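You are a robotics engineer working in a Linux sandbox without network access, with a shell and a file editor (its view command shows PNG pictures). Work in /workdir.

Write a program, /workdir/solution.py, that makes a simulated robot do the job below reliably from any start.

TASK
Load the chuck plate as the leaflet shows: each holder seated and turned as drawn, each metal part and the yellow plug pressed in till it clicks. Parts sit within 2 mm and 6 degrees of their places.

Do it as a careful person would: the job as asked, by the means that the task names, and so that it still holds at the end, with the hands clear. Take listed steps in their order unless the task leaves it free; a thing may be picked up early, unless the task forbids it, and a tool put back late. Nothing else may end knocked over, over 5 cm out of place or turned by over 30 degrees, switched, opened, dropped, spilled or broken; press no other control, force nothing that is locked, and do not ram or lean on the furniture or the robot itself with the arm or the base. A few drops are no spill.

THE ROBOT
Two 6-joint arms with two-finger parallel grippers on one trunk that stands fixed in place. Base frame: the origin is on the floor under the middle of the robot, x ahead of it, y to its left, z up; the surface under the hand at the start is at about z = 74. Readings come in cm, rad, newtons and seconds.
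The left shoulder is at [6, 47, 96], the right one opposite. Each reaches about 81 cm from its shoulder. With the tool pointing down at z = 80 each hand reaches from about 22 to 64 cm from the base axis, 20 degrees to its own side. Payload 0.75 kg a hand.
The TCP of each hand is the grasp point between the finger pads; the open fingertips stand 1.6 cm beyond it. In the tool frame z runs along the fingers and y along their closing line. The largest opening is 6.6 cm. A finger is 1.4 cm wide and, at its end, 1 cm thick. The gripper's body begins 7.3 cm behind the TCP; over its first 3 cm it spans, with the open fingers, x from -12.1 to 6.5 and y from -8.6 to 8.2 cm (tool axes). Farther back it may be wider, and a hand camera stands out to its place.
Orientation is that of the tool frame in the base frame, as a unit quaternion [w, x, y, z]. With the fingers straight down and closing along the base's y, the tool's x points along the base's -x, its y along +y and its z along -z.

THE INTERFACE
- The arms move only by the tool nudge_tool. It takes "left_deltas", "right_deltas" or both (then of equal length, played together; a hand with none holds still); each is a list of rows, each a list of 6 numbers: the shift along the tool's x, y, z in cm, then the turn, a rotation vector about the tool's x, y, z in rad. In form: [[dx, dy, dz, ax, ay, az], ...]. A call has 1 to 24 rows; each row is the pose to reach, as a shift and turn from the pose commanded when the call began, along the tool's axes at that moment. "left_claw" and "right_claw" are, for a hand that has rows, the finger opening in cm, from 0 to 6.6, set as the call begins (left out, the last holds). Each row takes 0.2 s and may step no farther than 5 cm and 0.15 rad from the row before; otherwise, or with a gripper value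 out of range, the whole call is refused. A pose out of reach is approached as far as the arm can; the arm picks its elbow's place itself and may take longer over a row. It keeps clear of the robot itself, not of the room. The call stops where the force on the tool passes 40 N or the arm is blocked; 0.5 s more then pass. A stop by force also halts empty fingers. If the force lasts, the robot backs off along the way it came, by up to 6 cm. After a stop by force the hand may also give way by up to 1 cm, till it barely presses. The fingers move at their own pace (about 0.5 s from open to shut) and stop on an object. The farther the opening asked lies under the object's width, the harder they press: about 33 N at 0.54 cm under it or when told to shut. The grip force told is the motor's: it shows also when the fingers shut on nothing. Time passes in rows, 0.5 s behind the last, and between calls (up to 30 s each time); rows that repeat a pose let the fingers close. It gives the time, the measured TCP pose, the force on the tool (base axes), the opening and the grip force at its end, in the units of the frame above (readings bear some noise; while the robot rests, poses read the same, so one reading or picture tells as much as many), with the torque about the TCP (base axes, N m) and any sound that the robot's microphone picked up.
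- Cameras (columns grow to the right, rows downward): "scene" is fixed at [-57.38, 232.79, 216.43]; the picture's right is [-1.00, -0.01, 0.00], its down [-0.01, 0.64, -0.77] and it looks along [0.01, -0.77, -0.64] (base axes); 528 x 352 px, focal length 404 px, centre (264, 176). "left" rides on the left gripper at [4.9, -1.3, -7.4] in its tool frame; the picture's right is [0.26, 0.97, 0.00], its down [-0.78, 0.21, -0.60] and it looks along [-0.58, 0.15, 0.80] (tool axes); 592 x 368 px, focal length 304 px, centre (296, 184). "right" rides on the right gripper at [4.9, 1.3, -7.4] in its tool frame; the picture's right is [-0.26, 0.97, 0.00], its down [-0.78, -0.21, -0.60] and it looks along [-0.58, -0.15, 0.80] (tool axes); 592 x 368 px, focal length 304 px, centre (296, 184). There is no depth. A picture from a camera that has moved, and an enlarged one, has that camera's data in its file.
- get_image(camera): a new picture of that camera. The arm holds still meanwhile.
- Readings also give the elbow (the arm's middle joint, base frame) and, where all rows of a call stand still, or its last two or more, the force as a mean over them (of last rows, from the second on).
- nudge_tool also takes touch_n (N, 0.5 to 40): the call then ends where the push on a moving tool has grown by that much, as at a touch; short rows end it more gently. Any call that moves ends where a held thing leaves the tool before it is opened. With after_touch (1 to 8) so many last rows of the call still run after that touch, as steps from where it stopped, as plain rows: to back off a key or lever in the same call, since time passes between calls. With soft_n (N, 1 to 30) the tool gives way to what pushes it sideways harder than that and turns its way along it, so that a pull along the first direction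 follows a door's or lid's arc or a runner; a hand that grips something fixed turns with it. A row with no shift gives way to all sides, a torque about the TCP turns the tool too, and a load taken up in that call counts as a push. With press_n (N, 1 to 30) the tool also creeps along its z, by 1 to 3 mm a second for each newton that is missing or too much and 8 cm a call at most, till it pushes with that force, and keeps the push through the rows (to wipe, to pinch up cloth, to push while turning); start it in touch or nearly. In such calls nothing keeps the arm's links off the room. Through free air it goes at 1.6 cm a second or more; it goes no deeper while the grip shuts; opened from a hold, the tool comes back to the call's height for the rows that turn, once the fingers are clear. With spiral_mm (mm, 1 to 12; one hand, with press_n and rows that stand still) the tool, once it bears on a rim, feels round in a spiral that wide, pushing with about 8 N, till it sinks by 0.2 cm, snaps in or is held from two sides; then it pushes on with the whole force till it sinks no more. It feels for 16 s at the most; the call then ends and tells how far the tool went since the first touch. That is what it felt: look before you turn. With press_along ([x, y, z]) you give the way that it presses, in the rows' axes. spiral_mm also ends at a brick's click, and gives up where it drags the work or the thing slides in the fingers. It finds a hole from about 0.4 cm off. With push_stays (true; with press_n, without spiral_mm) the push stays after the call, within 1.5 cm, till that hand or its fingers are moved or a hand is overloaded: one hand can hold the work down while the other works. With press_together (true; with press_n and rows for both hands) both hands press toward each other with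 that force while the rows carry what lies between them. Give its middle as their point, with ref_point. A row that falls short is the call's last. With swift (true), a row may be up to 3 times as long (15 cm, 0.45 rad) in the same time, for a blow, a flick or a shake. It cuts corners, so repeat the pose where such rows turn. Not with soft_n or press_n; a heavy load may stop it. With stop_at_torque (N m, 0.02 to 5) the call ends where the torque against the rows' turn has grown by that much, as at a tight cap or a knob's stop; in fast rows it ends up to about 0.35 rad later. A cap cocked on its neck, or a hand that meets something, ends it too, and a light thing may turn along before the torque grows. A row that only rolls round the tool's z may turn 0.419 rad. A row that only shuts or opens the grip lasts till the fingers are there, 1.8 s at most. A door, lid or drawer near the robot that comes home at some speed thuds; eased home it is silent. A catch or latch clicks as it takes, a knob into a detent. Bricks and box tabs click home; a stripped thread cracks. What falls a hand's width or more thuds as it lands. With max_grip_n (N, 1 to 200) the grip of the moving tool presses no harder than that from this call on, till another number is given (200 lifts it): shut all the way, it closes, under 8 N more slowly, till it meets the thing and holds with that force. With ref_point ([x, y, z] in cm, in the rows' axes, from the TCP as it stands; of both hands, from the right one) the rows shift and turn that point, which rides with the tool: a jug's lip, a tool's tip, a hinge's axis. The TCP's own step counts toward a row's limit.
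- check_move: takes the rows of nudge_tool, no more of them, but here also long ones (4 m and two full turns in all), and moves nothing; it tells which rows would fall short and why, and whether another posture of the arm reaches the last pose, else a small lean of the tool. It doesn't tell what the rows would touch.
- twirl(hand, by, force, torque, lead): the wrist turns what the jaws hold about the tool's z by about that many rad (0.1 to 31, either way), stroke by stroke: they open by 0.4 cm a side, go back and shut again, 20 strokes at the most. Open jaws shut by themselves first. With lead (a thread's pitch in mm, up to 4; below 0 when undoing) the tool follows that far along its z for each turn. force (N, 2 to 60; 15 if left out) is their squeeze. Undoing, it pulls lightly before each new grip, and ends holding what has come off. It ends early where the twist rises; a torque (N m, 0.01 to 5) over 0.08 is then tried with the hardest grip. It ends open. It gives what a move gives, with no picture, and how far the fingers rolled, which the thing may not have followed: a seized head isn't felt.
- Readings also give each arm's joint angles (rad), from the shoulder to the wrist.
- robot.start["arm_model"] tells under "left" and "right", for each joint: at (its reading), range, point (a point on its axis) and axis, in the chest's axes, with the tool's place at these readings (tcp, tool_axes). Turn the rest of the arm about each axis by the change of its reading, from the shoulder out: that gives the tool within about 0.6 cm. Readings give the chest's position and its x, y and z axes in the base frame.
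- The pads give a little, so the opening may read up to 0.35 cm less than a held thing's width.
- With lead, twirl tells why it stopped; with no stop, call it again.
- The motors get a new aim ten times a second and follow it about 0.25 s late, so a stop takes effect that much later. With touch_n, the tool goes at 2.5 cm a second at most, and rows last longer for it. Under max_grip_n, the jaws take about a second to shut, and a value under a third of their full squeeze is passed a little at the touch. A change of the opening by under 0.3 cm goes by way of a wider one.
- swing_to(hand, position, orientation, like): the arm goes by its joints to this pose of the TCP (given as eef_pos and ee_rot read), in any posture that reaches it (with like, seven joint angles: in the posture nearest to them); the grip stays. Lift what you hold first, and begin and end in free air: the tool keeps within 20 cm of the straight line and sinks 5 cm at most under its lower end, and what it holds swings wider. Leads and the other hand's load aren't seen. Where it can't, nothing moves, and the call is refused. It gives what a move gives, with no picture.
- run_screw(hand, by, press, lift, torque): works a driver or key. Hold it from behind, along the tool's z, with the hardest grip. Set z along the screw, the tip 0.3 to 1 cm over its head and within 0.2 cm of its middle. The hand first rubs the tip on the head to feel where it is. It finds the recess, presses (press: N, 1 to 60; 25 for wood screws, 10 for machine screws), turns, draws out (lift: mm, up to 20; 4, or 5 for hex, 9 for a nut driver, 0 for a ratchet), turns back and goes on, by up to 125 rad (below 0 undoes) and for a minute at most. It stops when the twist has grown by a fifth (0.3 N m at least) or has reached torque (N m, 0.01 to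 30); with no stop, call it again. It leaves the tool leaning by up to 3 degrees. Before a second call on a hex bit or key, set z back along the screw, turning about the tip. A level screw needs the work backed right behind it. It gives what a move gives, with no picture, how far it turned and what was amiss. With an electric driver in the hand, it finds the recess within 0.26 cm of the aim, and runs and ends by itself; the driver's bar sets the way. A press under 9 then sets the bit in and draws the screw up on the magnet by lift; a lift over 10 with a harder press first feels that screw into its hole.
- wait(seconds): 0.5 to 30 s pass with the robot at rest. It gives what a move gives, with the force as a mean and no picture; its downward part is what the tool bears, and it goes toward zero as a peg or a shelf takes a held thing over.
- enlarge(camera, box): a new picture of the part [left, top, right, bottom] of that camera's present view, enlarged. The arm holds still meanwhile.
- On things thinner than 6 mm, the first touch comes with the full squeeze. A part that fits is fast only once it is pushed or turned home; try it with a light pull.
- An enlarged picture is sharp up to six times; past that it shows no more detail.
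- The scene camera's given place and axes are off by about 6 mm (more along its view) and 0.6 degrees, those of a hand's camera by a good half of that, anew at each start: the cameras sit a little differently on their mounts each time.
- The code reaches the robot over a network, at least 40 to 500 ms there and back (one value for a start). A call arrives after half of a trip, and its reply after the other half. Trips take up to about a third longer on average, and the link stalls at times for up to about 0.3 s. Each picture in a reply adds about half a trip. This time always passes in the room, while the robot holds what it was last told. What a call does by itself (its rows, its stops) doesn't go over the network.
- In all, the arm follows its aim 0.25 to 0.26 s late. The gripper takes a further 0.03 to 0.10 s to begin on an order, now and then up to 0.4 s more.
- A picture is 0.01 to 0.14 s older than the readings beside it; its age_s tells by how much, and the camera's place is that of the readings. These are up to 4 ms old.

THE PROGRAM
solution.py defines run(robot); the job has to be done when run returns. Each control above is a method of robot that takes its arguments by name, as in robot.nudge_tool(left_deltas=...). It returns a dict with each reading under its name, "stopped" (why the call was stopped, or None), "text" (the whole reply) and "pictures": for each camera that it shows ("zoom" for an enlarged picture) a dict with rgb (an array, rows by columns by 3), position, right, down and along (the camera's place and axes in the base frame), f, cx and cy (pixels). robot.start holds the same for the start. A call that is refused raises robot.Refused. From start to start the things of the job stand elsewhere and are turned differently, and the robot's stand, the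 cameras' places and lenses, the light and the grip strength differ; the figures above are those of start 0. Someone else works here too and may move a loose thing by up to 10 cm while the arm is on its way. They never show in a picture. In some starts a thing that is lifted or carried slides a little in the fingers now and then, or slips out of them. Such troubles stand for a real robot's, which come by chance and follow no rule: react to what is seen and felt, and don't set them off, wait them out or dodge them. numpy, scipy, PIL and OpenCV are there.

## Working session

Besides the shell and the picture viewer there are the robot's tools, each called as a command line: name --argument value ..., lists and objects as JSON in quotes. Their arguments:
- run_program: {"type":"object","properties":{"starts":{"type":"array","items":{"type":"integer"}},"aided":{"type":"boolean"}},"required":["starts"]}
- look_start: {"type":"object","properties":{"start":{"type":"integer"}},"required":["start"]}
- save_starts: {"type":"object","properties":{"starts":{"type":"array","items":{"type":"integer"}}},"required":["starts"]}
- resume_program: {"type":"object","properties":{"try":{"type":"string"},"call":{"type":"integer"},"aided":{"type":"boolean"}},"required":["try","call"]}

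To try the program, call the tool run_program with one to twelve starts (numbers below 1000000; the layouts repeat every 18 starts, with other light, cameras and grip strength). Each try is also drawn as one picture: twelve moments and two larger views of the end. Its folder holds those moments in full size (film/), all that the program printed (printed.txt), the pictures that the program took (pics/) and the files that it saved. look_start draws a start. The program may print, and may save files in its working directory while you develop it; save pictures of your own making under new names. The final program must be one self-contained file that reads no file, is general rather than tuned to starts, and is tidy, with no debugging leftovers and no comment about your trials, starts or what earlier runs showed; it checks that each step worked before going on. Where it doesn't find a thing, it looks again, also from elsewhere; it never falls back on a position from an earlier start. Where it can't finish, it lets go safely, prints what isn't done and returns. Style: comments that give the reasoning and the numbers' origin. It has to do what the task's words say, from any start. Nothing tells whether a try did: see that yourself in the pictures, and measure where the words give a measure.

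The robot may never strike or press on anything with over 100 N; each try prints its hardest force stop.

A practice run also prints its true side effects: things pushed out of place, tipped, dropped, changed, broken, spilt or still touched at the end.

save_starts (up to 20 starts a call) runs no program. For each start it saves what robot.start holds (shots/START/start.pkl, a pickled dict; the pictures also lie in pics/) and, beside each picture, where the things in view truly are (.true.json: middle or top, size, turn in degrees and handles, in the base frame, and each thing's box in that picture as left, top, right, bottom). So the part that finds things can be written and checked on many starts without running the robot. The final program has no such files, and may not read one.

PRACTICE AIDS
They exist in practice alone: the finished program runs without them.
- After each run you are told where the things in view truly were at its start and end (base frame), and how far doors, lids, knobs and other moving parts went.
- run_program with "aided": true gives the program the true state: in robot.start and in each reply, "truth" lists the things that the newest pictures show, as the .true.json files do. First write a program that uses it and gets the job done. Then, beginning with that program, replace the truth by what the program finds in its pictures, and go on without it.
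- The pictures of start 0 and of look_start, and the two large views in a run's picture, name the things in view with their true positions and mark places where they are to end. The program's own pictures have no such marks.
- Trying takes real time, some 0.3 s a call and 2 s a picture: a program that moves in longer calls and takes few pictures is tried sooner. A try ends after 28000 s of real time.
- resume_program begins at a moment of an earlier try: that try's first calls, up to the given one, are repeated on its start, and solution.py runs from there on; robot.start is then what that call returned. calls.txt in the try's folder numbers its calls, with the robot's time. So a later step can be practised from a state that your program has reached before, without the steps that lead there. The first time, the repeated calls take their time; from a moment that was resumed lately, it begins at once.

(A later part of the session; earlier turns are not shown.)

```bash
cd /workdir; cat src/h_job.py
```

```text
# ----------------------------------------------------------------------------------------------
# The job.
# ----------------------------------------------------------------------------------------------

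class Goal:
    """A place that the leaflet shows filled, and all the poses in which a thing fills it."""

    def __init__(self, kind, chuck, quarter_turns=0):
        self.kind, self.chuck = kind, chuck
        seat = pose(CHUCKS[chuck], about(EZ, quarter_turns * np.pi / 2))
        if kind in SEATS:
            self.holder, self.pose = None, raised(seat, SEATS[kind])
        else:
            self.holder = next(goal for goal in HOLDER_GOALS if goal.chuck == chuck)
            self.pose = in_holder(kind, self.holder.pose)
        self.poses = self.pose @ pose(axes=yaws(360, 30 if kind is PLUG else 180))

    def holds(self, thing):
        """Whether the thing looks to be here.  A single look can be 5 mm off along its line of
        sight; that the thing is truly home has to be felt and heard as it goes in.
        """
        shift, angle = difference(self.pose, thing.pose)
        if self.kind is PLUG:
            angle = np.arccos(min(thing.pose[2, 2], 1))
        return thing.kind is self.kind and shift < 0.7 and angle < 8 * DEG


# The leaflet's steps: the holders, with the one in chuck 2 across the others; the parts; the plug.
HOLDER_GOALS = [Goal(HOLDER, 1), Goal(HOLDER, 2, quarter_turns=1), Goal(HOLDER, 4)]
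STEPS = [HOLDER_GOALS, [Goal(SLIT_BLOCK, 1), Goal(COMB, 2), Goal(PUNCH, 4)], [Goal(PLUG, 3)]]
GOALS = sum(STEPS, [])
# Seven things with up to four legs each, and rounds to spare; a kind that keeps failing is left.
MOST_ROUNDS, MOST_SETBACKS = 45, 9
# A part can land on a holder's cheeks, 1.16 cm short of its seat; nothing else stops that low.
LAST_EDGE = 0.9
CATCH = 12                  # N; the push at which a catch mostly takes


def mouth_of(kind, site):
    """How high over a site a thing enters its bore or slot; 0 if it is just set down there."""
    in_bore = site[2, 2] > 0.99 and norm((BORES - site[:3, 3])[:, :2]).min() < 0.3
    return in_bore * (kind.foot - SEATS[kind] if kind in SEATS else SLOT_RIM - SLOT_FLOOR)


def entered(thing, sites):
    """Whether a thing with a catch is in at a site already, and has only to be pushed home."""
    steps = step_between(sites, thing.pose)
    near = (norm(steps[..., :3]) < 1.3) & (norm(steps[..., 3:]) < 16 * DEG)
    return near & (thing.kind is not HOLDER)


def lies(site):
    return abs(site[2, 2]) < 0.5


def has_slid(arm, leg):
    """Whether the load sits so far from the leg's grasp that the hand may lack room at its site."""
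    shift, angle = difference(inverse(leg.grasp), arm.in_hand)
    return shift > 0.5 or angle > 6 * DEG


def between_pads(kind, T, width):
    """A thing's pose in the tool's frame, once the pads have squared and centred it."""
    axis, _, low, high = max((face for face in kind.faces if face[1] == width),
                             key=lambda face: abs(T[1, :3] @ face[0]))
    axis = T[:3, :3] @ axis
    T = pose(PAD * EZ, turn(np.cross(axis, EY) * np.sign(axis[1]))) @ pose(-PAD * EZ) @ T
    return pose(-carry(T, (low + high) / 2) * EY) @ T


class Job:
    def __init__(self, robot):
        self.cell = Cell(robot)
        self.reached = set()                        # the goals at which a thing has gone home
        self.fitted = {}                            # for those that still hold one, that thing
        self.banned = []                            # grasps that failed, each with its arm
        self.setbacks = collections.Counter()       # for each kind
        self.taken_at = None                        # the tool's pose at the last grip

    # -- knowing where things are --------------------------------------------------------------

    def missing(self):
        kinds = [thing.kind for thing in self.cell.things]
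        return [kind for kind in KINDS for _ in range(kind.count - kinds.count(kind))]

    def loose(self):
        return [thing for thing in self.cell.things if thing not in self.fitted.values()]

    def note_fitted(self):
        """A thing that is home sits more exactly than any look can tell."""
        self.fitted = {goal: thing for goal in self.reached for thing in self.cell.things
                       if goal.holds(thing)}
        for goal, thing in self.fitted.items():
            thing.pose = goal.pose

    def confirm(self, shots):
        """Strikes off each thing whose place the shots show plainly, but without it."""
        cell = self.cell
        for thing in cell.standing([cell.board, cell.leaflet]):
            before = thing.pose
            if cell.refit(thing, shots, doubt(0.15, 1), [9] if thing in self.loose() else []):
                if len(shots) == 1 and difference(before, thing.pose)[0] < 0.5:
                    thing.pose = before             # a glance is no better than what was known
            elif thing.seen > 25 and thing.found < 0.45 * thing.seen:
                print(cell.lose(thing, 'is no longer where it was'))
        self.note_fitted()

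    def search(self, shots, middle, reach):
        """Surveys the field within `reach` of `middle`, and looks there for all that is missing."""
        cell, spots = self.cell, grid(np.arange(*FIELD_X), np.arange(*FIELD_Y), [0])
        spots = spots[norm((spots - middle)[:, :2]) < reach]
        whole = np.isinf(reach)
        arms = np.repeat(cell.arms, 6) if whole else [cell.nearer_arm(middle)] * 4
        cell.survey(spots[(spots % (4 if whole else 2) == 0).all(1)] + 2 * EZ, shots, arms)
        self.confirm(shots)
        if cell.leaflet is None:
            cell.leaflet = Search(shots, cell.standing()).leaflet(leaflet_shape())
        found = Search(shots, cell.standing()).things(self.missing(), spots)
        cell.things += found
        for thing in found:
            if thing.kind is SLIT_BLOCK:
                self.tell_ends(thing, shots)

    def tell_ends(self, block, shots):
        """The slit block's outline is the same upside down, so its slits have to be seen."""
        cell, close_ups = self.cell, []
        for _ in range(5):
            screens = screens_of(cell.standing([block]))
            upper, lower = sum(slit_marks(shot, block.pose, screens) for shot in shots + close_ups)
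            # A fair view of the slits gives 0.0004 or more, and a plain half a twentieth of that.
            if max(upper, lower) > 2e-4 + 5 * min(upper, lower):
                break
            cell.survey(slit_faces(block.pose)[:, :, ::6, ::8].reshape(-1, 3), close_ups,
                        [cell.nearer_arm(block.pose[:3, 3])], (18, 30), steepness=(25, 80))
        if lower > upper:
            block.pose = block.pose @ pose(axes=about(EX, np.pi))

    def take_stock(self, shots=()):
        """Finds what is missing: first round where a thing was lost, then all over, twice."""
        cell, shots = self.cell, list(shots)
        if self.missing() and cell.lost_at is not None:
            self.search(shots, cell.lost_at, 15)    # others move a thing by 10 cm at most
        for _ in range(2):
            if self.missing() or cell.leaflet is None:
                self.search(shots, np.zeros(3), np.inf)
        cell.lost_at, cell.surveyed = None, True

    # -- taking and placing --------------------------------------------------------------------

    def sight(self, arm, thing):
        cell = self.cell
        shot = cell.look(arm)
        if not cell.refit(thing, [shot], doubt(0.15, 1)):
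            raise cell.lose(thing, 'is not where it was')
        return shot

    def withdraw(self, arm, width):
        """Takes all force off the arm, opens the hand and draws it back."""
        arm.load = None
        arm.nudge(np.array([arm.posture] * 2), push=np.zeros(3))
        arm.nudge(arm.aim[None], 3, claw=opening_for(width), push=np.zeros(3))
        self.cell.glide(arm, drawn_back(arm.tool, BACK_OFF))

    def take(self, thing, leg):
        cell, arm, planned = self.cell, leg.arm, thing.pose
        cell.travel(cell.other(arm), PARKED)
        cell.travel(arm, arm.posture_for(drawn_back(planned @ leg.grasp, BACK_OFF)),
                    claw=opening_for(leg.width))
        self.confirm([self.sight(arm, thing)])
        shift, angle = difference(planned, thing.pose)
        if not cell.surveyed or shift > 0.8 or angle > 10 * DEG:
            raise Stuck(f'things have moved near the {thing.kind.name}')
        try:
            cell.glide(arm, drawn_back(thing.pose @ leg.grasp, 2.5))
            self.sight(arm, thing)
            for _ in range(2):
                cell.glide(arm, thing.pose @ leg.grasp)
                if norm(step_between(thing.pose @ leg.grasp, arm.tool)[:3]) < 0.25:
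                    break
            # That squeezes as hard as shutting would, but cannot shoot a slipping thing away.
            arm.nudge(arm.aim[None], 4, claw=leg.width - SQUEEZE, push=np.zeros(3))
            # The pads give by 0.35 cm at most, and a skew grasp reads wider.
            if not -0.45 < arm.opening - leg.width < 0.9:
                raise cell.lose(thing, 'was not gripped')
        except Stuck:
            self.banned.append((arm, planned @ leg.grasp))
            self.withdraw(arm, leg.width)
            raise
        arm.gripped, self.taken_at = leg.width, arm.tool
        in_hand = between_pads(thing.kind, inverse(arm.tool) @ thing.pose, leg.width)
        arm.held = inverse(arm.eye) @ in_hand

    def carry_to(self, arm, *poses, **options):
        self.cell.glide(arm, *(poses @ inverse(arm.in_hand)), **options)

    def line_up(self, arm, leg, height):
        """Corrects by sight till the load's lower end is within a millimetre or so of its aim,
        which is at a height over the leg's site.
        """
        at, tip = raised(leg.site, height), pose(-arm.load.kind.foot * EZ)
        for _ in range(3):
            self.carry_to(arm, at)
            self.check_hold(arm, leg)
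            error = step_between(at @ tip, arm.load.pose @ tip)
            if norm(error[:2]) < 0.13 and abs(error[2]) < 0.4 and norm(error[3:]) < 2 * DEG:
                break

    def check_hold(self, arm, leg):
        shot = self.cell.look(arm)
        if has_slid(arm, leg):
            raise Stuck(f'the {arm.load.kind.name} has slid in the fingers')
        if leg.use == MAKESHIFT and not shot.saw_load:
            raise Stuck(f'the {arm.load.kind.name} cannot be made out in the hand')

    def sink(self, arm, site, most):
        """Lowers the load in short steps.

        The soft arm strays by a millimetre or two as it sinks, and a part has less play than that
        between the holder's cheeks.  So each step is aimed off by what the readings tell, and a
        load that lands on an edge is rubbed round lightly till it drops in.  Only once it is past
        all edges is it pushed, harder each time that it sinks no more, to a click or `most` N.
        """
        cell, clicks = self.cell, self.cell.clicks
        error, lead, push, rubs = (arm.tool @ arm.in_hand - site)[:3, 3], np.zeros(3), 0, 0
        reach = site[:3, 3] - drawn_back(arm.tool, HAND)[:3, 3]
        while push <= most and rubs < 5 and not (cell.clicks > clicks and error[2] < 0.25):
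            rubbing = push > 0 and error[2] > LAST_EDGE
            asides = lead + (0.1 + 0.08 * rubs) * (site[:3, :3] @ np.c_[EY, EX, -EY, -EX, 0 * EX]).T
            asides = asides if rubbing else lead[None]
            # Steering is left to the wrist, whose friction is the least.
            aims = stepped(raised(site, max(error[2] - (0.2 if rubbing else 0.5), 0)),
                           np.c_[asides, np.cross(reach, asides) / (reach @ reach)])
            self.carry_to(arm, *aims, push=-push * EZ, pace=0.15 if rubbing else 0.25)
            before, error = error, (arm.tool @ arm.in_hand - site)[:3, 3]
            stalled = error[2] > before[2] - 0.15
            if error[2] > LAST_EDGE:
                lead = np.clip(lead - 0.6 * error * [1, 1, 0], -0.4, 0.4)
                push, rubs = 3 * stalled, rubs + stalled
            else:
                lead, push = np.zeros(3), push + 4 * stalled
            if cell.clicks > clicks:
                most = min(most, CATCH)             # it is home, whatever the readings say

    def lower(self, arm, tool):
        """Lowers the hand gently towards a pose below it till the load rests, however it hangs."""
        heights = [np.inf, np.inf, (arm.tool - tool)[2, 3]]
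        while -1 < heights[-1] < heights[-3] - 0.4:
            self.cell.glide(arm, raised(tool, heights[-1] - 0.8), push=-3 * EZ)
            heights.append((arm.tool - tool)[2, 3])
        arm.load.pose = arm.tool @ arm.in_hand

    def place(self, arm, leg):
        """Brings the load onto or into a site; tells whether its catch clicked, if it has one."""
        cell, thing, site, clicks = self.cell, arm.load, leg.site, self.cell.clicks
        if lies(site):
            cell.travel(arm, arm.posture_for(raised(site @ leg.grasp, LIFT)))
            cell.look(arm)
            self.lower(arm, site @ leg.grasp)
            return True
        mouth, in_it = mouth_of(thing.kind, site), entered(thing, site)
        clicking = mouth > 0 and thing.kind is not HOLDER
        if not in_it:
            cell.travel(arm, arm.posture_for(raised(site, mouth + 2.8) @ inverse(arm.in_hand)))
            self.check_hold(arm, leg)
        for attempt in range(4):
            height = (thing.pose - site)[2, 3]
            # Every other try goes on from where the last one ended, with what a look has told.
            if height > mouth + 0.3 or attempt % 2 == 0 and height > 0.3 and not in_it:
                self.line_up(arm, leg, mouth + 0.7)
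            with reported(Stopped):
                self.sink(arm, site, CATCH + 16 if clicking else 8)
            cell.look(arm)
            in_it = False
            home = not clicking or cell.clicks > clicks
            # A holder that is not square on its chuck's prisms stands up to 0.5 cm high.
            down = (thing.pose - site)[2, 3] < (0.3 if mouth and not clicking else 0.6)
            if down and (home or attempt):
                return home
        raise Stuck(f'the {thing.kind.name} would not go into its place')

    def release(self, arm, thing):
        self.withdraw(arm, arm.gripped)
        self.sight(arm, thing)

    def put_down(self, arm):
        """Sets the load down: on a free place, else where it was taken, else where it is."""
        thing, sites = arm.load, stopovers(arm.load, self.cell.standing())[0]
        for _ in range(3):
            for leg in Plan(self.cell, thing, sites, direct=True).legs:
                sites = sites[norm((sites - leg.site)[:, :3, 3]) > 5]
                with reported():
                    self.place(arm, leg)
                    self.release(arm, thing)
            if not arm.load:
                return
        with reported():
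            self.cell.travel(arm, arm.posture_for(raised(self.taken_at, LIFT)))
        self.lower(arm, raised(arm.tool, TABLE_Z - arm.tool[2, 3]))
        self.release(arm, thing)

    # -- the order of things -------------------------------------------------------------------

    def plan(self, thing, goals, direct=False):
        sites = np.vstack([goal.poses for goal in goals])
        if entered(thing, sites).any():
            sites = sites[entered(thing, sites)]
        return Plan(self.cell, thing, sites, self.banned, direct)

    def with_room_made(self, plan):
        """The plan; or one that first takes a neighbour away, if that makes it much easier."""
        cell, thing = self.cell, plan.thing
        for other in self.loose() if plan.cost > 7 * LEG else ():
            if 0 < norm((other.pose - thing.pose)[:3, 3]) < 14:     # the hand is 17 cm wide
                cell.things.remove(other)
                without = Plan(cell, thing, plan.goals, self.banned)
                cell.things.append(other)
                if without.cost < plan.cost - 2.5 * LEG:
                    sites = stopovers(other, cell.standing([other]))[0]
                    sites = sites[norm((sites - thing.pose)[:, :3, 3]) > 20]
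                    aside = Plan(cell, other, sites, self.banned)
                    if aside.legs:
                        return aside
        return plan

    def next_plan(self, in_order):
        """A plan for a thing of the leaflet's earliest step that can be worked on; or None."""
        for step in STEPS:
            goals = [goal for goal in step if goal not in self.fitted
                     and (goal.holder is None or goal.holder in self.fitted)
                     and self.setbacks[goal.kind] < MOST_SETBACKS]
            things = [thing for thing in self.loose()
                      if any(goal.kind is thing.kind for goal in goals)]
            plans = {(thing, goal): self.plan(thing, [goal], direct=True)
                     for thing in things for goal in goals if goal.kind is thing.kind}
            if step is HOLDER_GOALS and plans:
                # The holders are alike, so they are dealt out as suits the arms best, and those
                # that are easy to get go first, which makes room for the others.
                deal = min((list(zip(things, order)) for order in itertools.permutations(goals)),
                           key=lambda pairs: sum(min(plans[pair].cost, 14) for pair in pairs))
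                plan = min((plans[pair] for pair in deal), key=lambda plan: plan.cost)
                if plan.cost < 2.5 * LEG:
                    return plan
                things.sort(key=lambda thing: thing.pose[0, 3])
            elif plans:
                # Each part that is fitted stands in the way of the next, so the hardest goes first.
                things = [thing for thing, _ in sorted(plans, key=lambda pair: -plans[pair].cost)]
            for thing in things:
                its_goals = [goal for goal in goals if goal.kind is thing.kind]
                plan = self.with_room_made(self.plan(thing, its_goals))
                if plan.legs:
                    return plan
            if in_order and not all(goal in self.fitted for goal in step):
                return None

    def deliver(self, arm, plan):
        """Carries the load to the end of the plan's first leg; tells whether it went home there."""
        cell, thing, leg = self.cell, plan.thing, plan.legs[0]
        if not (leg.last and entered(thing, leg.site)):
            cell.glide(arm, raised(arm.tool, LIFT))
            cell.look(arm)
        for _ in range(4):
            if has_slid(arm, leg):
                legs = Plan(cell, thing, plan.goals, self.banned).legs
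                if not legs and not lies(leg.site):
                    raise Stuck(f'the {thing.kind.name} sits too badly in the hand')
                leg = legs[0] if legs else leg
            with reported():
                return self.place(arm, leg)
            if not arm.load:
                break
        raise Stuck(f'the {thing.kind.name} has not reached its place')

    def carry_out(self, plan):
        """Does a plan's first leg.  What follows is planned anew from how the thing then lies."""
        thing, leg = plan.thing, plan.legs[0]
        arm, home = leg.arm, False
        ends = [(arm, thing.pose @ leg.grasp), (arm, leg.site @ leg.grasp)]
        # What has left its goal has to be felt going home anew.
        self.reached = {goal for goal in self.reached
                        if goal in self.fitted or goal.kind is not thing.kind}
        self.take(thing, leg)
        if leg.use == DRAG:
            with reported():
                self.cell.glide(arm, leg.site @ leg.grasp, push=np.zeros(3))
                home = True
            thing.pose = arm.tool @ inverse(leg.grasp)
        else:
            try:
                arm.load = thing
                home = self.deliver(arm, plan)
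            except Stuck:
                self.banned += ends if arm.load else []
                raise
        self.reached |= {goal for goal in GOALS if home and goal.holds(thing)}
        self.release(arm, thing)
        if not home:
            self.banned.append(ends[1])
            raise Stuck(f'the {thing.kind.name} has not gone home')

    def inspect(self):
        """Looks over the plate with both hands; tells whether all that was fitted still sits."""
        cell, shots, count = self.cell, [], len(self.fitted)
        if count:
            cell.survey(np.vstack([carry(thing.pose, thing.shape.points[::12])
                                   for thing in self.fitted.values()]), shots, cell.arms, (22, 34),
                        steepness=(35, 70))
            self.confirm(shots)
        return len(self.fitted) == count

    def free_hands(self):
        for arm in self.cell.arms:
            if arm.load:
                self.put_down(arm)

    def work(self, in_order):
        """One go at the job, from the first look till nothing more can be done."""
        cell, self.banned, self.setbacks = self.cell, [], collections.Counter()
        self.free_hands()
        self.take_stock([cell.find_board()])
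        for _ in range(MOST_ROUNDS):
            plan = None
            try:
                self.free_hands()
                if not cell.surveyed:
                    self.take_stock()
                self.note_fitted()
                plan = self.next_plan(in_order)
                if plan:
                    self.carry_out(plan)
                elif self.inspect():
                    return
            except Stuck as trouble:
                print(trouble)
                self.setbacks[plan and plan.thing.kind] += 1

    def finish(self):
        """Lets go of any load, takes the hands out of the way and tells what is not done."""
        with reported():
            self.free_hands()
        for arm in self.cell.arms:
            with reported():
                self.cell.travel(arm, PARKED)
        undone = [f'the {goal.kind.name} at chuck {goal.chuck}'
                  for goal in GOALS if goal not in self.fitted]
        print('Not done: ' + ', '.join(undone) if undone else 'The chuck plate is loaded.')


def run(robot):
    job = Job(robot)
    try:
        # Where a go ends short, something may have been seen or learnt wrongly, so the next one
        # begins afresh.  Only the last leaves out steps, to do at least what can be done.
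        for in_order in (True, True, False):
            if len(job.fitted) < len(GOALS):
                with reported((Stuck, robot.Refused, np.linalg.LinAlgError)):
                    job.work(in_order)
    finally:
        job.finish()
```

```bash
cd /workdir; cat src/f_cell.py
```

```text
# ----------------------------------------------------------------------------------------------
# The cell: what stands where, moves that keep clear of it, and pictures tied to the board.
# ----------------------------------------------------------------------------------------------

# In the base frame: the trunk; and what is kept out of until it has been looked at, namely the
# layer in which the tallest thing could stand and the back of the table, where leaflets stand.
TRUNK = Solids([box((-20, 17), 62, (0, 97))])
UNSEEN_LAYER = Solids([box(200, 200, (70, BOARD_HEIGHT + 11))])
UNSEEN_BACK = Solids([box((64, 200), 200, (70, BOARD_HEIGHT + 27))])
# In the board's frame: the part of the table that is searched, and the rest, which stays unseen.
FIELD_X, FIELD_Y = (-12, 37), (-50, 42)
# The table is bare for 12 cm to either side of the board; things are put down well within that.
SAFE_X, SAFE_Y = (BOARD_X[0] + 1, 45), (BOARD_Y[0] - 7, BOARD_Y[1] + 7)
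UNSEEN_SIDE = Solids([box(200, (-200, FIELD_Y[0] - 2), (-5, 8)),
                      box((20, 200), (-200, FIELD_Y[0] - 2), (-5, 27))])
PARKED = np.array([0, -0.35, 1.85, 0, 1.6, 0])     # the hand high and close to its own shoulder
# With a load and a straighter elbow than this, the joints' friction reads as 40 N and stops it.
LEAST_BEND = 0.58


def shoulder_spared(path):
    """The path with the pads in much the same places, but a shoulder that never rises."""
    def pads(q):
        return drawn_back(links(q)[6], -PAD)[:, :3, 3] / 100

    places, path = pads(path), path.copy()
    path[:, 1] = np.maximum.accumulate(path[:, 1])
    for _ in range(4):
        slopes = jacobians(path)[2] * (np.arange(6) != 1)[:, None]
        damped = inverse(slopes.swapaxes(1, 2) @ slopes + 0.05 ** 2 * np.eye(3))
        path += (slopes @ damped @ (places - pads(path))[..., None])[..., 0]
    return path[path[:, 2] > min(LEAST_BEND, path[1, 2] - 0.01, path[0, 2] - 0.03)]


def eased(count):
    return (1 - np.cos(np.arange(1, count + 1) * np.pi / count)) / 2


class Cell:
    def __init__(self, robot):
        self.robot = robot
        self.arms = [Arm(robot, side) for side in ('left', 'right')]
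        self.board = Body(board_shape(), pose())
        self.leaflet = None
        self.things = []
        self.surveyed = False
        self.lost_at = None                         # where a missing thing is to be sought first
        self.clicks = 0
        self.lookouts = itertools.cycle(zip(self.arms * 2, (10, -10, 18, -25)))     # arm, and y

    def other(self, arm):
        return self.arms[arm is self.arms[0]]

    def carrier(self, thing):
        return next((arm for arm in self.arms if arm.load is thing), None)

    def lose(self, thing, why):
        """Strikes a thing off the list, so that it will be sought anew."""
        self.things.remove(thing)
        self.lost_at, self.surveyed = thing.pose[:3, 3], False
        return Stuck(f'the {thing.kind.name} {why}')

    def listen(self, reply):
        self.clicks += 'snap' in reply['text'] or 'click' in reply['text']
        return reply

    def standing(self, but=()):
        """The bodies on the table."""
        held = [arm.load for arm in self.arms]
        return [body for body in [self.board, self.leaflet] + self.things
                if body is not None and body not in but and body not in held]

    def obstacles(self, arm, but=(), with_other_arm=True):
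        found = [(TABLE, pose()), (TRUNK, arm.base)] + screens_of(self.standing(but))
        found += [(UNSEEN_SIDE, pose()) if self.surveyed else (UNSEEN_LAYER, arm.base)]
        found += [(UNSEEN_BACK, arm.base)] * (self.leaflet is None)
        other = self.other(arm)
        if with_other_arm:
            found += other.parts()
            if other.load:
                found.append((other.load.shape.solids, other.tool @ other.in_hand))
        return found

    def room(self, arm, postures):
        """How clear the arm and its load are of everything, in each of the postures."""
        points = list(arm.skin(postures, arm.opening))
        if arm.load:
            points.append(carry(arm.tool_at(postures) @ arm.in_hand, arm.load.kind.skin))
        return gaps(np.concatenate(points, -2), self.obstacles(arm))

    # -- moving --------------------------------------------------------------------------------

    def follow(self, arm, path, pace, rest=0, **options):
        """Runs along a dense path of postures, by `pace` cm a row at most.

        Each call eases in and out.  Near full stretch the force reading makes much of the joints'
        friction, so that shoulder and elbow have to go slowly there, or the robot would stop.
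        """
        tools = arm.tool_at(path)
        steps, turns = step_between(tools[:-1], tools[1:]), np.abs(np.diff(path, axis=0))
        rows = np.max([norm(steps[:, :3]), 30 * norm(steps[:, 3:]), 20 * turns.max(1),
                       42 * turns[:, 1:3].max(1) / path[1:, 2]], 0) / pace
        # With little torque to spare, the shoulder rises by about 0.1 rad a second at most.
        rows = np.maximum(rows, -75 * np.diff(path[:, 1]) * (burden(path[1:], arm.weight) > 0.88))
        rows = np.r_[0, np.cumsum(rows + 1e-6)]
        calls = int(rows[-1] / (13 - rest)) + 1
        for call in range(calls):
            # Easing makes the middle rows pi/2 times as long as the mean.
            at = (call + eased(int(np.pi / 2 * rows[-1] / calls) + 2)) * rows[-1] / calls
            postures = np.column_stack([np.interp(at, rows, angles) for angles in path.T])
            reply = self.listen(arm.nudge(postures, rest * (call == calls - 1), **options))
            # Held things stop the fingers; without one they get to the opening asked for.
            if arm.load and arm.opening < arm.gripped - SQUEEZE + 0.1:
                thing, arm.load = arm.load, None
                thing.pose = arm.tool @ arm.in_hand
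                raise self.lose(thing, 'slipped out of the fingers')
            sagging = options.get('push') is None and (arm.tool_at(arm.aim) - arm.tool)[2, 3] > 3
            if sagging and burden(arm.posture, arm.weight) > 0.92:
                arm.strength = max(arm.strength - 0.02, 0.9)
            if sagging or reply['stopped']:
                raise Stopped(f'the {arm.side} arm: {reply["stopped"] or "it did not rise"}')

    def waypoints(self, arm, start, goal):
        """The start, the goal, and postures through which a way between them may lead."""
        # Leaning back at the shoulder lifts the hand at any reach; the wrist keeps its aim.
        lifts = np.outer([0.12, 0.25, 0.4, 0.6], [0, -1, 0, 0, 1, 0])
        points = [start + lifts, goal + lifts]
        # A load that is too much for the shoulder is raised by the elbow or by a roll of the
        # forearm, and then folded in under or beside the forearm till the shoulder can take it.
        if burden(start, arm.weight) > arm.strength:
            folds = start + grid([0], [0], [-0.3, -0.15, 0, 0.2, 0.4], [-1.4, -0.7, 0, 0.7, 1.4],
                                 [0, 0.5, 1, 2], [0])
            points += [folds, folds - [0, 0.35, 0, 0, 0, 0]]
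        low, high = arm.errors[arm.OFFSET] + [JOINTS_LOW, JOINTS_HIGH]
        low[2] = LEAST_BEND
        low, high = np.min([low, start, goal], 0), np.max([high, start, goal], 0)
        return np.vstack([start, goal, np.unique(np.vstack(points).clip(low, high), axis=0)])

    def route(self, arm, goal):
        """The legs of the shortest way that is clear and asks no more of the shoulder than it can
        give.  Each leg is tested only once it is part of the best way so far.
        """
        nodes = self.waypoints(arm, arm.posture, goal)
        ends, rooms = arm.tool_at(nodes[:2])[:, :3, 3], self.room(arm, nodes[:2])

        def squeeze(postures):
            # In flight the arm may be 2 cm off its way; near the ends it is slow and true.
            away = norm(arm.tool_at(postures)[:, None, :3, 3] - ends)
            needed = np.minimum(2.5, (rooms - 0.3 * np.abs(rooms) + 0.2 * away).min(1) - 0.1)
            short = (needed - self.room(arm, postures)).clip(0)
            return np.where(short < 0.3 + 0.6 * needed.clip(0), 15 * short, np.inf)

        def overload(postures):
            excess = (burden(postures, arm.weight) - arm.strength).clip(0)
            return np.where(excess < 0.04, 200 * excess, np.inf)

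        def leg(a, b):
            return np.linspace(nodes[a], nodes[b], 2 + int(12 * lengths[a, b]))

        steps = nodes - nodes[:, None]
        lengths, rising = norm(steps * [3, 3, 2.5, 1, 1, 0.8]), steps[..., 1] < -0.01
        tight, heavy = squeeze(nodes), overload(nodes)
        costs = (1 + lengths + np.maximum.outer(tight, tight)
                 + np.where(rising, np.maximum.outer(heavy, heavy), 0))
        tested = set()
        while len(tested) < 500:
            (_, cost, *_), before = dijkstra(costs, indices=0, return_predecessors=True)
            if np.isinf(cost):
                break
            way = [(before[1], 1)]
            while way[0][0] != 0:
                way.insert(0, (before[way[0][0]], way[0][0]))
            if tested.issuperset(way):
                return [leg(a, b) for a, b in way]
            for a, b in set(way) - tested:
                costs[a, b] = (1 + lengths[a, b] + squeeze(leg(a, b)).max()
                               + (overload(leg(a, b)).max() if rising[a, b] else 0))
                tested.add((a, b))
        raise Stuck(f'no clear way for the {arm.side} arm')

    def travel(self, arm, goal, **options):
        """Goes to a posture; after a stop it tries again more slowly."""
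        if np.isnan(goal).any():
            raise Stuck(f'out of the {arm.side} arm\'s reach')
        for pace in (3.0 if arm.load else 4.0, 1.5, 0.8):
            if np.abs(goal - arm.posture).max() < 0.03 and not options:
                return
            try:
                for leg in self.route(arm, goal):
                    self.follow(arm, leg, pace, **options)
                return
            except Stopped as stop:
                trouble = stop
        raise trouble

    def glide(self, arm, *targets, pace=0.8, **options):
        """Moves the tool along straight lines.  In touch, they go on from the last one's aim."""
        start = arm.posture if options.get('push') is None else arm.aim
        corners = [arm.tool_at(start), *targets]
        tools = np.vstack([stepped(a, np.outer(np.linspace(0, 1, 12), step_between(a, b)))
                           for a, b in zip(corners, corners[1:])])
        path = arm.posture_for(tools)
        if np.isnan(path).any() or np.abs(np.diff(path, axis=0)).max() > 0.5:
            raise Stuck(f'out of the {arm.side} arm\'s reach')
        if options.get('push') is None and burden(start, arm.weight) > arm.strength:
            path = shoulder_spared(path)
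        self.follow(arm, path, pace, **options)

    # -- looking -------------------------------------------------------------------------------

    def shoot(self, arm):
        picture = self.listen(self.robot.get_image(camera=arm.side))['pictures'][arm.side]
        return Shot(arm, picture, self.other(arm))

    def enlarge(self, arm, shot, points):
        """Adds an enlargement that holds the points, unless it would gain little."""
        whole = shot.pictures[0]
        pixels = np.clip(whole.project(carry(inverse(shot.pose), points)), 0, whole.size)
        share = max((np.ptp(pixels, axis=0) + 16) / whole.size)
        if share < 0.75:
            size = whole.size * max(share, 1 / 5)
            corner = np.clip((pixels.min(0) + pixels.max(0) - size) / 2, 0, whole.size - size)
            frame = np.r_[corner, corner + size].round().tolist()
            reply = self.robot.enlarge(camera=arm.side, box=frame)
            shot.pictures.append(Picture(reply['pictures']['zoom']))

    def camera_merit(self, shot, count=160):
        """A function that rates poses of the camera by the board's edges; None if few show."""
        shape = self.board.shape
        some = shot.edges(self.board, screens_of(self.standing([self.board])))
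        if len(some) < 30:
            return None
        some = RANDOM.choice(some, count, p=shape.lengths[some] / shape.lengths[some].sum())
        edge_map, expected = functools.cache(shot.edge_map), shot.pose

        def merit(cameras, tolerance):
            boards = expected @ inverse(cameras)
            return shot.evidence(edge_map(tolerance), carry(boards, shape.points[some]),
                                 shape.tangents[some] @ boards[:, :3, :3].swapaxes(1, 2),
                                 np.zeros((1, 3))).mean((1, 2))

        return merit

    def locate(self, shot, least=25):
        """Finds where a shot's camera truly was, if at least so many cm of the board's edges show.

        A right fit finds 0.75 to 1 of the edges in sight, and 0.6 where unknown things hide some.
        """
        expected, prior = shot.pose, shot.covariance
        screens, best = screens_of(self.standing([self.board])), (0, expected, prior, None)
        # Beyond the fit's reach of 5 pixels it takes a search, which may need a second go.
        sure = np.trace(prior[3:, 3:]) < (0.8 * DEG) ** 2
        for widening, enough in ((0, 0.6) if sure else (2, 0.8), (2, 0.6), (12, 0.6)):
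            shot.pose = expected
            if widening:
                merit = self.camera_merit(shot)
                if merit is None:
                    break
                shot.pose = home_in(merit, expected, widening * prior)
            fit([shot], [self.board], {shot: prior * (1 + widening)}, screens)
            share = self.board.found / self.board.seen
            if share > max(best[0], 0.6) and self.board.found > least:
                best = share, shot.pose, shot.covariance, shot.measured
            if best[0] > enough:
                break
        share, shot.pose, shot.covariance, shot.measured = best
        return share > 0

    def teach(self, arm, shot):
        # The shapes' own small errors set a floor under what one picture can tell.
        arm.learn(shot.pose, shot.measured + doubt(0.03, 0.06))
        shot.covariance = shot.covariance + doubt(0.01, 0.02)
        if not self.other(arm).taught:
            self.other(arm).guess = arm.base

    def refit(self, body, shots, spread, widenings=(4, 25)):
        """Draws a body onto its edges near where it was last seen; tells whether they are there.

        Where the fit is right, 0.7 to 1 of the edges in sight are found.
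        """
        before, search, best = body.pose, Search(shots, self.standing([body])), (0.6, None)
        for widening in (0, *widenings):
            if widening:
                body.pose = home_in(search.merit(body.shape, before), before, widening * spread)
            fit(shots, [body], {body: spread * max(widening, 1)}, search.screens)
            # A wider search has to do clearly better, since it has more chances of a false match.
            share = body.found / body.seen - 0.05 * bool(widening)
            if share > best[0] and body.found > (12 if widening else 6):
                best = share, body.pose
            if best[0] > 0.75:
                break
        body.pose = before if best[1] is None else best[1]
        return best[1] is not None

    def find_load(self, arm, shot):
        """Finds anew how the load sits in the hand."""
        load, pads = arm.load, drawn_back(shot.pose @ inverse(arm.eye), -PAD)
        # Between flat pads a thing can slide and swivel, but hardly move in any other way.
        spread = doubt([0.2, 0.1, 0.2], [0.8, 2.5, 0.8], pads[:3, :3])
        swivels = pads @ pose(axes=about(EY, np.arange(-90, 91, 6) * DEG)) @ inverse(pads)
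        load.pose = shot.pose @ arm.held
        if not self.refit(load, [shot], spread):
            search, guesses = Search([shot], self.standing()), swivels @ load.pose
            load.pose = max(guesses, key=lambda T: search.merit(load.shape, T)(T[None], 5)[0])
            if not self.refit(load, [shot], spread):
                return False
        arm.held = inverse(shot.pose) @ load.pose
        return True

    def look(self, arm, focus=None):
        """A shot whose camera is tied to the board."""
        shot = self.shoot(arm)
        if focus is not None:
            self.enlarge(arm, shot, focus)
        if arm.load:
            shot.saw_load = self.find_load(arm, shot)
            shot.fingers.append((arm.load.shape.solids, arm.held))
        if self.locate(shot):
            self.teach(arm, shot)
        if arm.load:
            arm.load.pose = shot.pose @ arm.held
        return shot

    def viewpoint(self, arm, points, distances, earlier, steepness=(45, 88)):
        """A clear posture from which the camera sees most of the points, and from another side
        than the earlier shots did; or None.
        """
        count, lens = 6000, Picture(self.robot.start['pictures'][arm.side])
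        aims = points[RANDOM.integers(len(points), size=count)] / 2 + points.mean(0) / 2
        sights = about(EZ, RANDOM.uniform(-np.pi, np.pi, count)) @ about(
            EY, np.pi / 2 + RANDOM.uniform(*steepness, count) * DEG)
        # The aim lies in the upper half of the picture, which the fingers leave free.
        axes = (sights @ about(EZ, RANDOM.uniform(-np.pi, np.pi, count))
                @ about(EX, -RANDOM.uniform(5, 22, count) * DEG))
        cameras = pose(aims - sights[:, :, 2] * RANDOM.uniform(*distances, (count, 1)), axes)
        postures = arm.posture_for(cameras @ inverse(arm.eye))
        usable = (arm.leeway(postures) > 0.1) & (postures[:, 2] > 0.65)
        cameras, postures = cameras[usable], postures[usable]

        seen = carry(inverse(cameras), points)
        fingers = [(FINGER_SOLIDS, inverse(arm.eye) @ T) for T in finger_frames(arm.opening)]
        free = first_met(np.zeros(3), seen.reshape(-1, 3), fingers, 0.3).reshape(seen.shape[:2])
        worth = lens.holds(lens.project(seen), 15) & (seen[..., 2] > 5) & (free >= 1)
        worth = worth * np.minimum(1, np.mean(distances) / norm(seen)) ** 2
        screens = screens_of(self.standing())
        for shot in earlier:
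            eye = shot.pose[:3, 3]
            saw = shot.covers(points, screens, 15) & (norm(points - eye) < 1.3 * max(distances))
            likeness = (unit(cameras[:, None, :3, 3] - points) * unit(eye - points)).sum(-1)
            worth = worth * np.where(saw, 0.6 * np.minimum(np.arccos(likeness.clip(-1, 1)), 1), 1)
        thrift = 1 / (1 + 0.08 * norm(postures - arm.posture))
        screens += self.other(arm).parts()
        best = 0, None
        for k in np.argsort(-worth.sum(1) * thrift)[:400]:
            if worth[k].sum() * thrift[k] <= 1.03 * best[0]:
                break
            merit = thrift[k] * worth[k] @ (first_met(cameras[k, :3, 3], points, screens) >= 1)
            if merit > best[0] and self.room(arm, postures[k]) > 2.5:
                best = merit, postures[k]
        return best[1]

    # -- the first looks -----------------------------------------------------------------------

    def forget(self):
        """Drops all that has been learnt and found, except for what stands in the chucks."""
        for arm in self.arms:
            arm.unlearn()
        self.leaflet, self.surveyed, self.lost_at = None, False, None
        self.things = [thing for thing in self.things for top in CHUCKS.values()
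                       if norm((thing.pose[:3, 3] - top)[:2]) < 2]

    def board_guesses(self, shot):
        """The likeliest poses of the board, out of one at every cm and every 3 degrees.  The
        tolerance of 5 pixels takes up these steps and the camera's tilt.
        """
        shape, shifts = self.board.shape, grid(range(25, 56), range(-35, 36), [0])
        some = shape.showing(np.array([-3.0, 0, 45]))
        some = RANDOM.choice(some, 200, p=shape.lengths[some] / shape.lengths[some].sum())
        guesses, edge_map = [], shot.edge_map(5)
        for axes in about(EZ, np.arange(0, 360, 3) * DEG):
            merits = shot.evidence(edge_map, shape.points[some] @ axes.T,
                                   shape.tangents[some] @ axes.T, shifts).mean(0)
            guesses.append((merits.max(), pose(shifts[merits.argmax()], axes)))
        return [guess for _, guess in sorted(guesses, key=lambda pair: -pair[0])[:4]]

    def count_chucks(self, shot):
        """A view that is a chuck or two off fits most edges too.  So the camera is tried at each
        such place and left at the best; tells what share of the edges is found from there.
        """
        def share(camera):
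            shot.pose = camera
            fit([shot], [self.board], {shot: doubt(0.3, 0.5)}, screens_of(self.things))
            return self.board.found / max(self.board.seen, 200)     # a glimpse cannot win

        return share(max(pose(np.outer(np.arange(-2, 3), PITCH * EY)) @ shot.pose, key=share))

    def find_board(self):
        """Begins afresh: looks down on the table from several places until the board is found."""
        # A right fit finds over 0.8 unless the picture is blurred, so the bar falls with each look.
        for enough, (arm, y) in zip(np.linspace(0.8, 0.6, 6), self.lookouts):
            self.travel(self.other(arm), PARKED)
            # From 35 cm over the table, the picture is wider than the board is long.
            tool = arm.base @ pose([27, y, BOARD_HEIGHT + 35], about(EY, np.pi + 5 * DEG))
            self.travel(arm, arm.posture_for(tool))
            self.forget()
            shot, base = self.shoot(arm), arm.guess
            shot.others = []                        # the other arm's place is not known yet
            for guess in self.board_guesses(shot):
                arm.guess = inverse(guess) @ base
                shot.pose, shot.covariance = arm.camera()
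                if self.locate(shot, least=150) and self.count_chucks(shot) > enough:
                    # The camera's place is read far better than its tilt, which misled the guess.
                    arm.guess = pose((shot.pose - arm.camera()[0])[:3, 3] * [1, 1, 0]) @ arm.guess
                    self.teach(arm, shot)
                    return shot
            arm.guess = base
        raise Stuck('the board with the chuck plate was not found')

    def survey(self, points, shots, arms, distances=(28, 42), **options):
        """Adds a shot for each of the arms listed, each to show most that is new of the points."""
        for arm in arms:
            self.travel(self.other(arm), PARKED)
            posture = self.viewpoint(arm, points, distances, shots, **options)
            if posture is not None:
                self.travel(arm, posture)
                shots.append(self.look(arm, points))

    def nearer_arm(self, place):
        return min(self.arms, key=lambda arm: norm(arm.mount()[:3, 3] - place))
```

```bash
cd /workdir; sed -n 28,66p src/g_plan.py; echo ------; cat runs/045_start126/printed.txt; echo; cat runs/045_start131/printed.txt; cat dev/crop.py; python dev/crop.py runs/045_start126 52 26 82 9
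```

```text
    return norm(step_between(A, B) * np.repeat([1, radius], 3))


def clear_of_board(points):
    """The points raised to the plate's top, so that the board under them is no obstacle."""
    return np.maximum(points, [-np.inf, -np.inf, 1.55])


def drag_sites(thing, standing):
    """Poses to which a thing can be dragged in a straight line, if it rests on a flat face."""
    floor = carry(thing.pose, thing.shape.corners)[:, 2].min()
    on_board = floor > TABLE_Z / 2
    on_spigot = thing.kind is HOLDER and thing.pose[2, 2] > 0.5
    if floor > 0.5 or np.abs(thing.pose[2, :3]).max() < 0.99 or on_spigot:
        return np.zeros((0, 4, 4))
    steps = grid(np.arange(-12, 7, 1.5), np.arange(-24, 25, 3), [0],
                 [0], [0], np.arange(-90, 91, 15) * DEG)
    limits = (BOARD_X, BOARD_Y) if on_board else (SAFE_X, SAFE_Y)
    steps = steps[within(carry(stepped(thing.pose, steps), thing.shape.corners), *limits)]
    for share in np.linspace(0, 1, 13):
        points = carry(stepped(thing.pose, share * steps), thing.kind.skin)
        room = gaps(clear_of_board(points) if on_board else points, screens_of(standing), 1.0)
        # It may touch something at first, but then has to draw away from it.
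        first = room.min(initial=1) if share == 0 else first
        steps = steps[room > min(first - 0.2 + 1.5 * share, 0.7)]
    return stepped(thing.pose, steps)


def stopovers(thing, standing):
    """Poses on the board in which a thing could be set down, and what speaks against each."""
    kind, obstacles = thing.kind, screens_of(standing)
    spots = grid(*(np.arange(low + 3, high - 2, 3) for low, high in (BOARD_X, BOARD_Y)), [0])
    spots = spots[gaps(spots[:, None] + np.outer([3.1, 4.5, 7], EZ), obstacles) > 2.9]
    spins = yaws(360, 30 if kind is PLUG else 20)
    # The plug would roll, and a holder topple off its spigot; that lies down, or goes into the
    # rack or a chuck.  Of two like sides, the one that is now higher stays up.
    lying = [spins @ about(EX, np.copysign(np.pi / 2, thing.pose[2, 1])),
             spins @ about(EY, np.copysign(np.pi / 2, -thing.pose[2, 0]))]
    turns = np.vstack(lying * (kind is not PLUG) + [spins] * (kind is not HOLDER))
------
the holder slipped out of the fingers
the holder has slid in the fingers
the holder slipped out of the fingers
the holder has not reached its place
Not done: the holder at chuck 4, the dovetail punch at chuck 4

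the right arm: stopped in row 15 (right hand): the force on the tool passed its limit at 40 N (the readings are from after the stop); the commanded pose is now the measured one
the plug is not where it was
Not done: the plug at chuck 3
# crops round a base-frame point in all pictures of a run that hold it: crop.py RUN x y z half [from to]
import sys,glob,json,cv2,numpy as np
sys.path.insert(0,'/workdir'); from tools import sheet
run=sys.argv[1]; P=np.array(list(map(float,sys.argv[2:5]))); half=float(sys.argv[5]); lo,hi=(map(int,sys.argv[6:8]) if len(sys.argv)>6 else (0,9999)); ims=[];names=[]
for f in sorted(glob.glob(run+'/pics/*.json')):
    n=f.split('/')[-1][:-5]
    if 'scene' in n or 'zoom' in n or not lo<=int(n[:3])<=hi: continue
    d=json.load(open(f)); v=P-d['position']; c=np.array([v@d['right'],v@d['down'],v@d['along']])
    if c[2]<5: continue
    u,w=d['f']*c[0]/c[2]+d['cx'],d['f']*c[1]/c[2]+d['cy']; r=d['f']*half/c[2]
    if not(0<u<592 and 0<w<368): continue
    im=cv2.imread(f[:-5]+'.png'); s=100/r; im=cv2.warpAffine(im,np.array([[s,0,100-s*u],[0,s,100-s*w]]),(200,200),flags=cv2.INTER_CUBIC)
    if (im.max(2)<60).mean()<0.7: ims.append((255*(im/255)**0.8).astype(np.uint8)); names.append(n)
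k=np.unique(np.linspace(0,len(ims)-1,45).round().astype(int)); sheet([ims[i] for i in k],'tmp/s.png',9,1,[names[i] for i in k])
```

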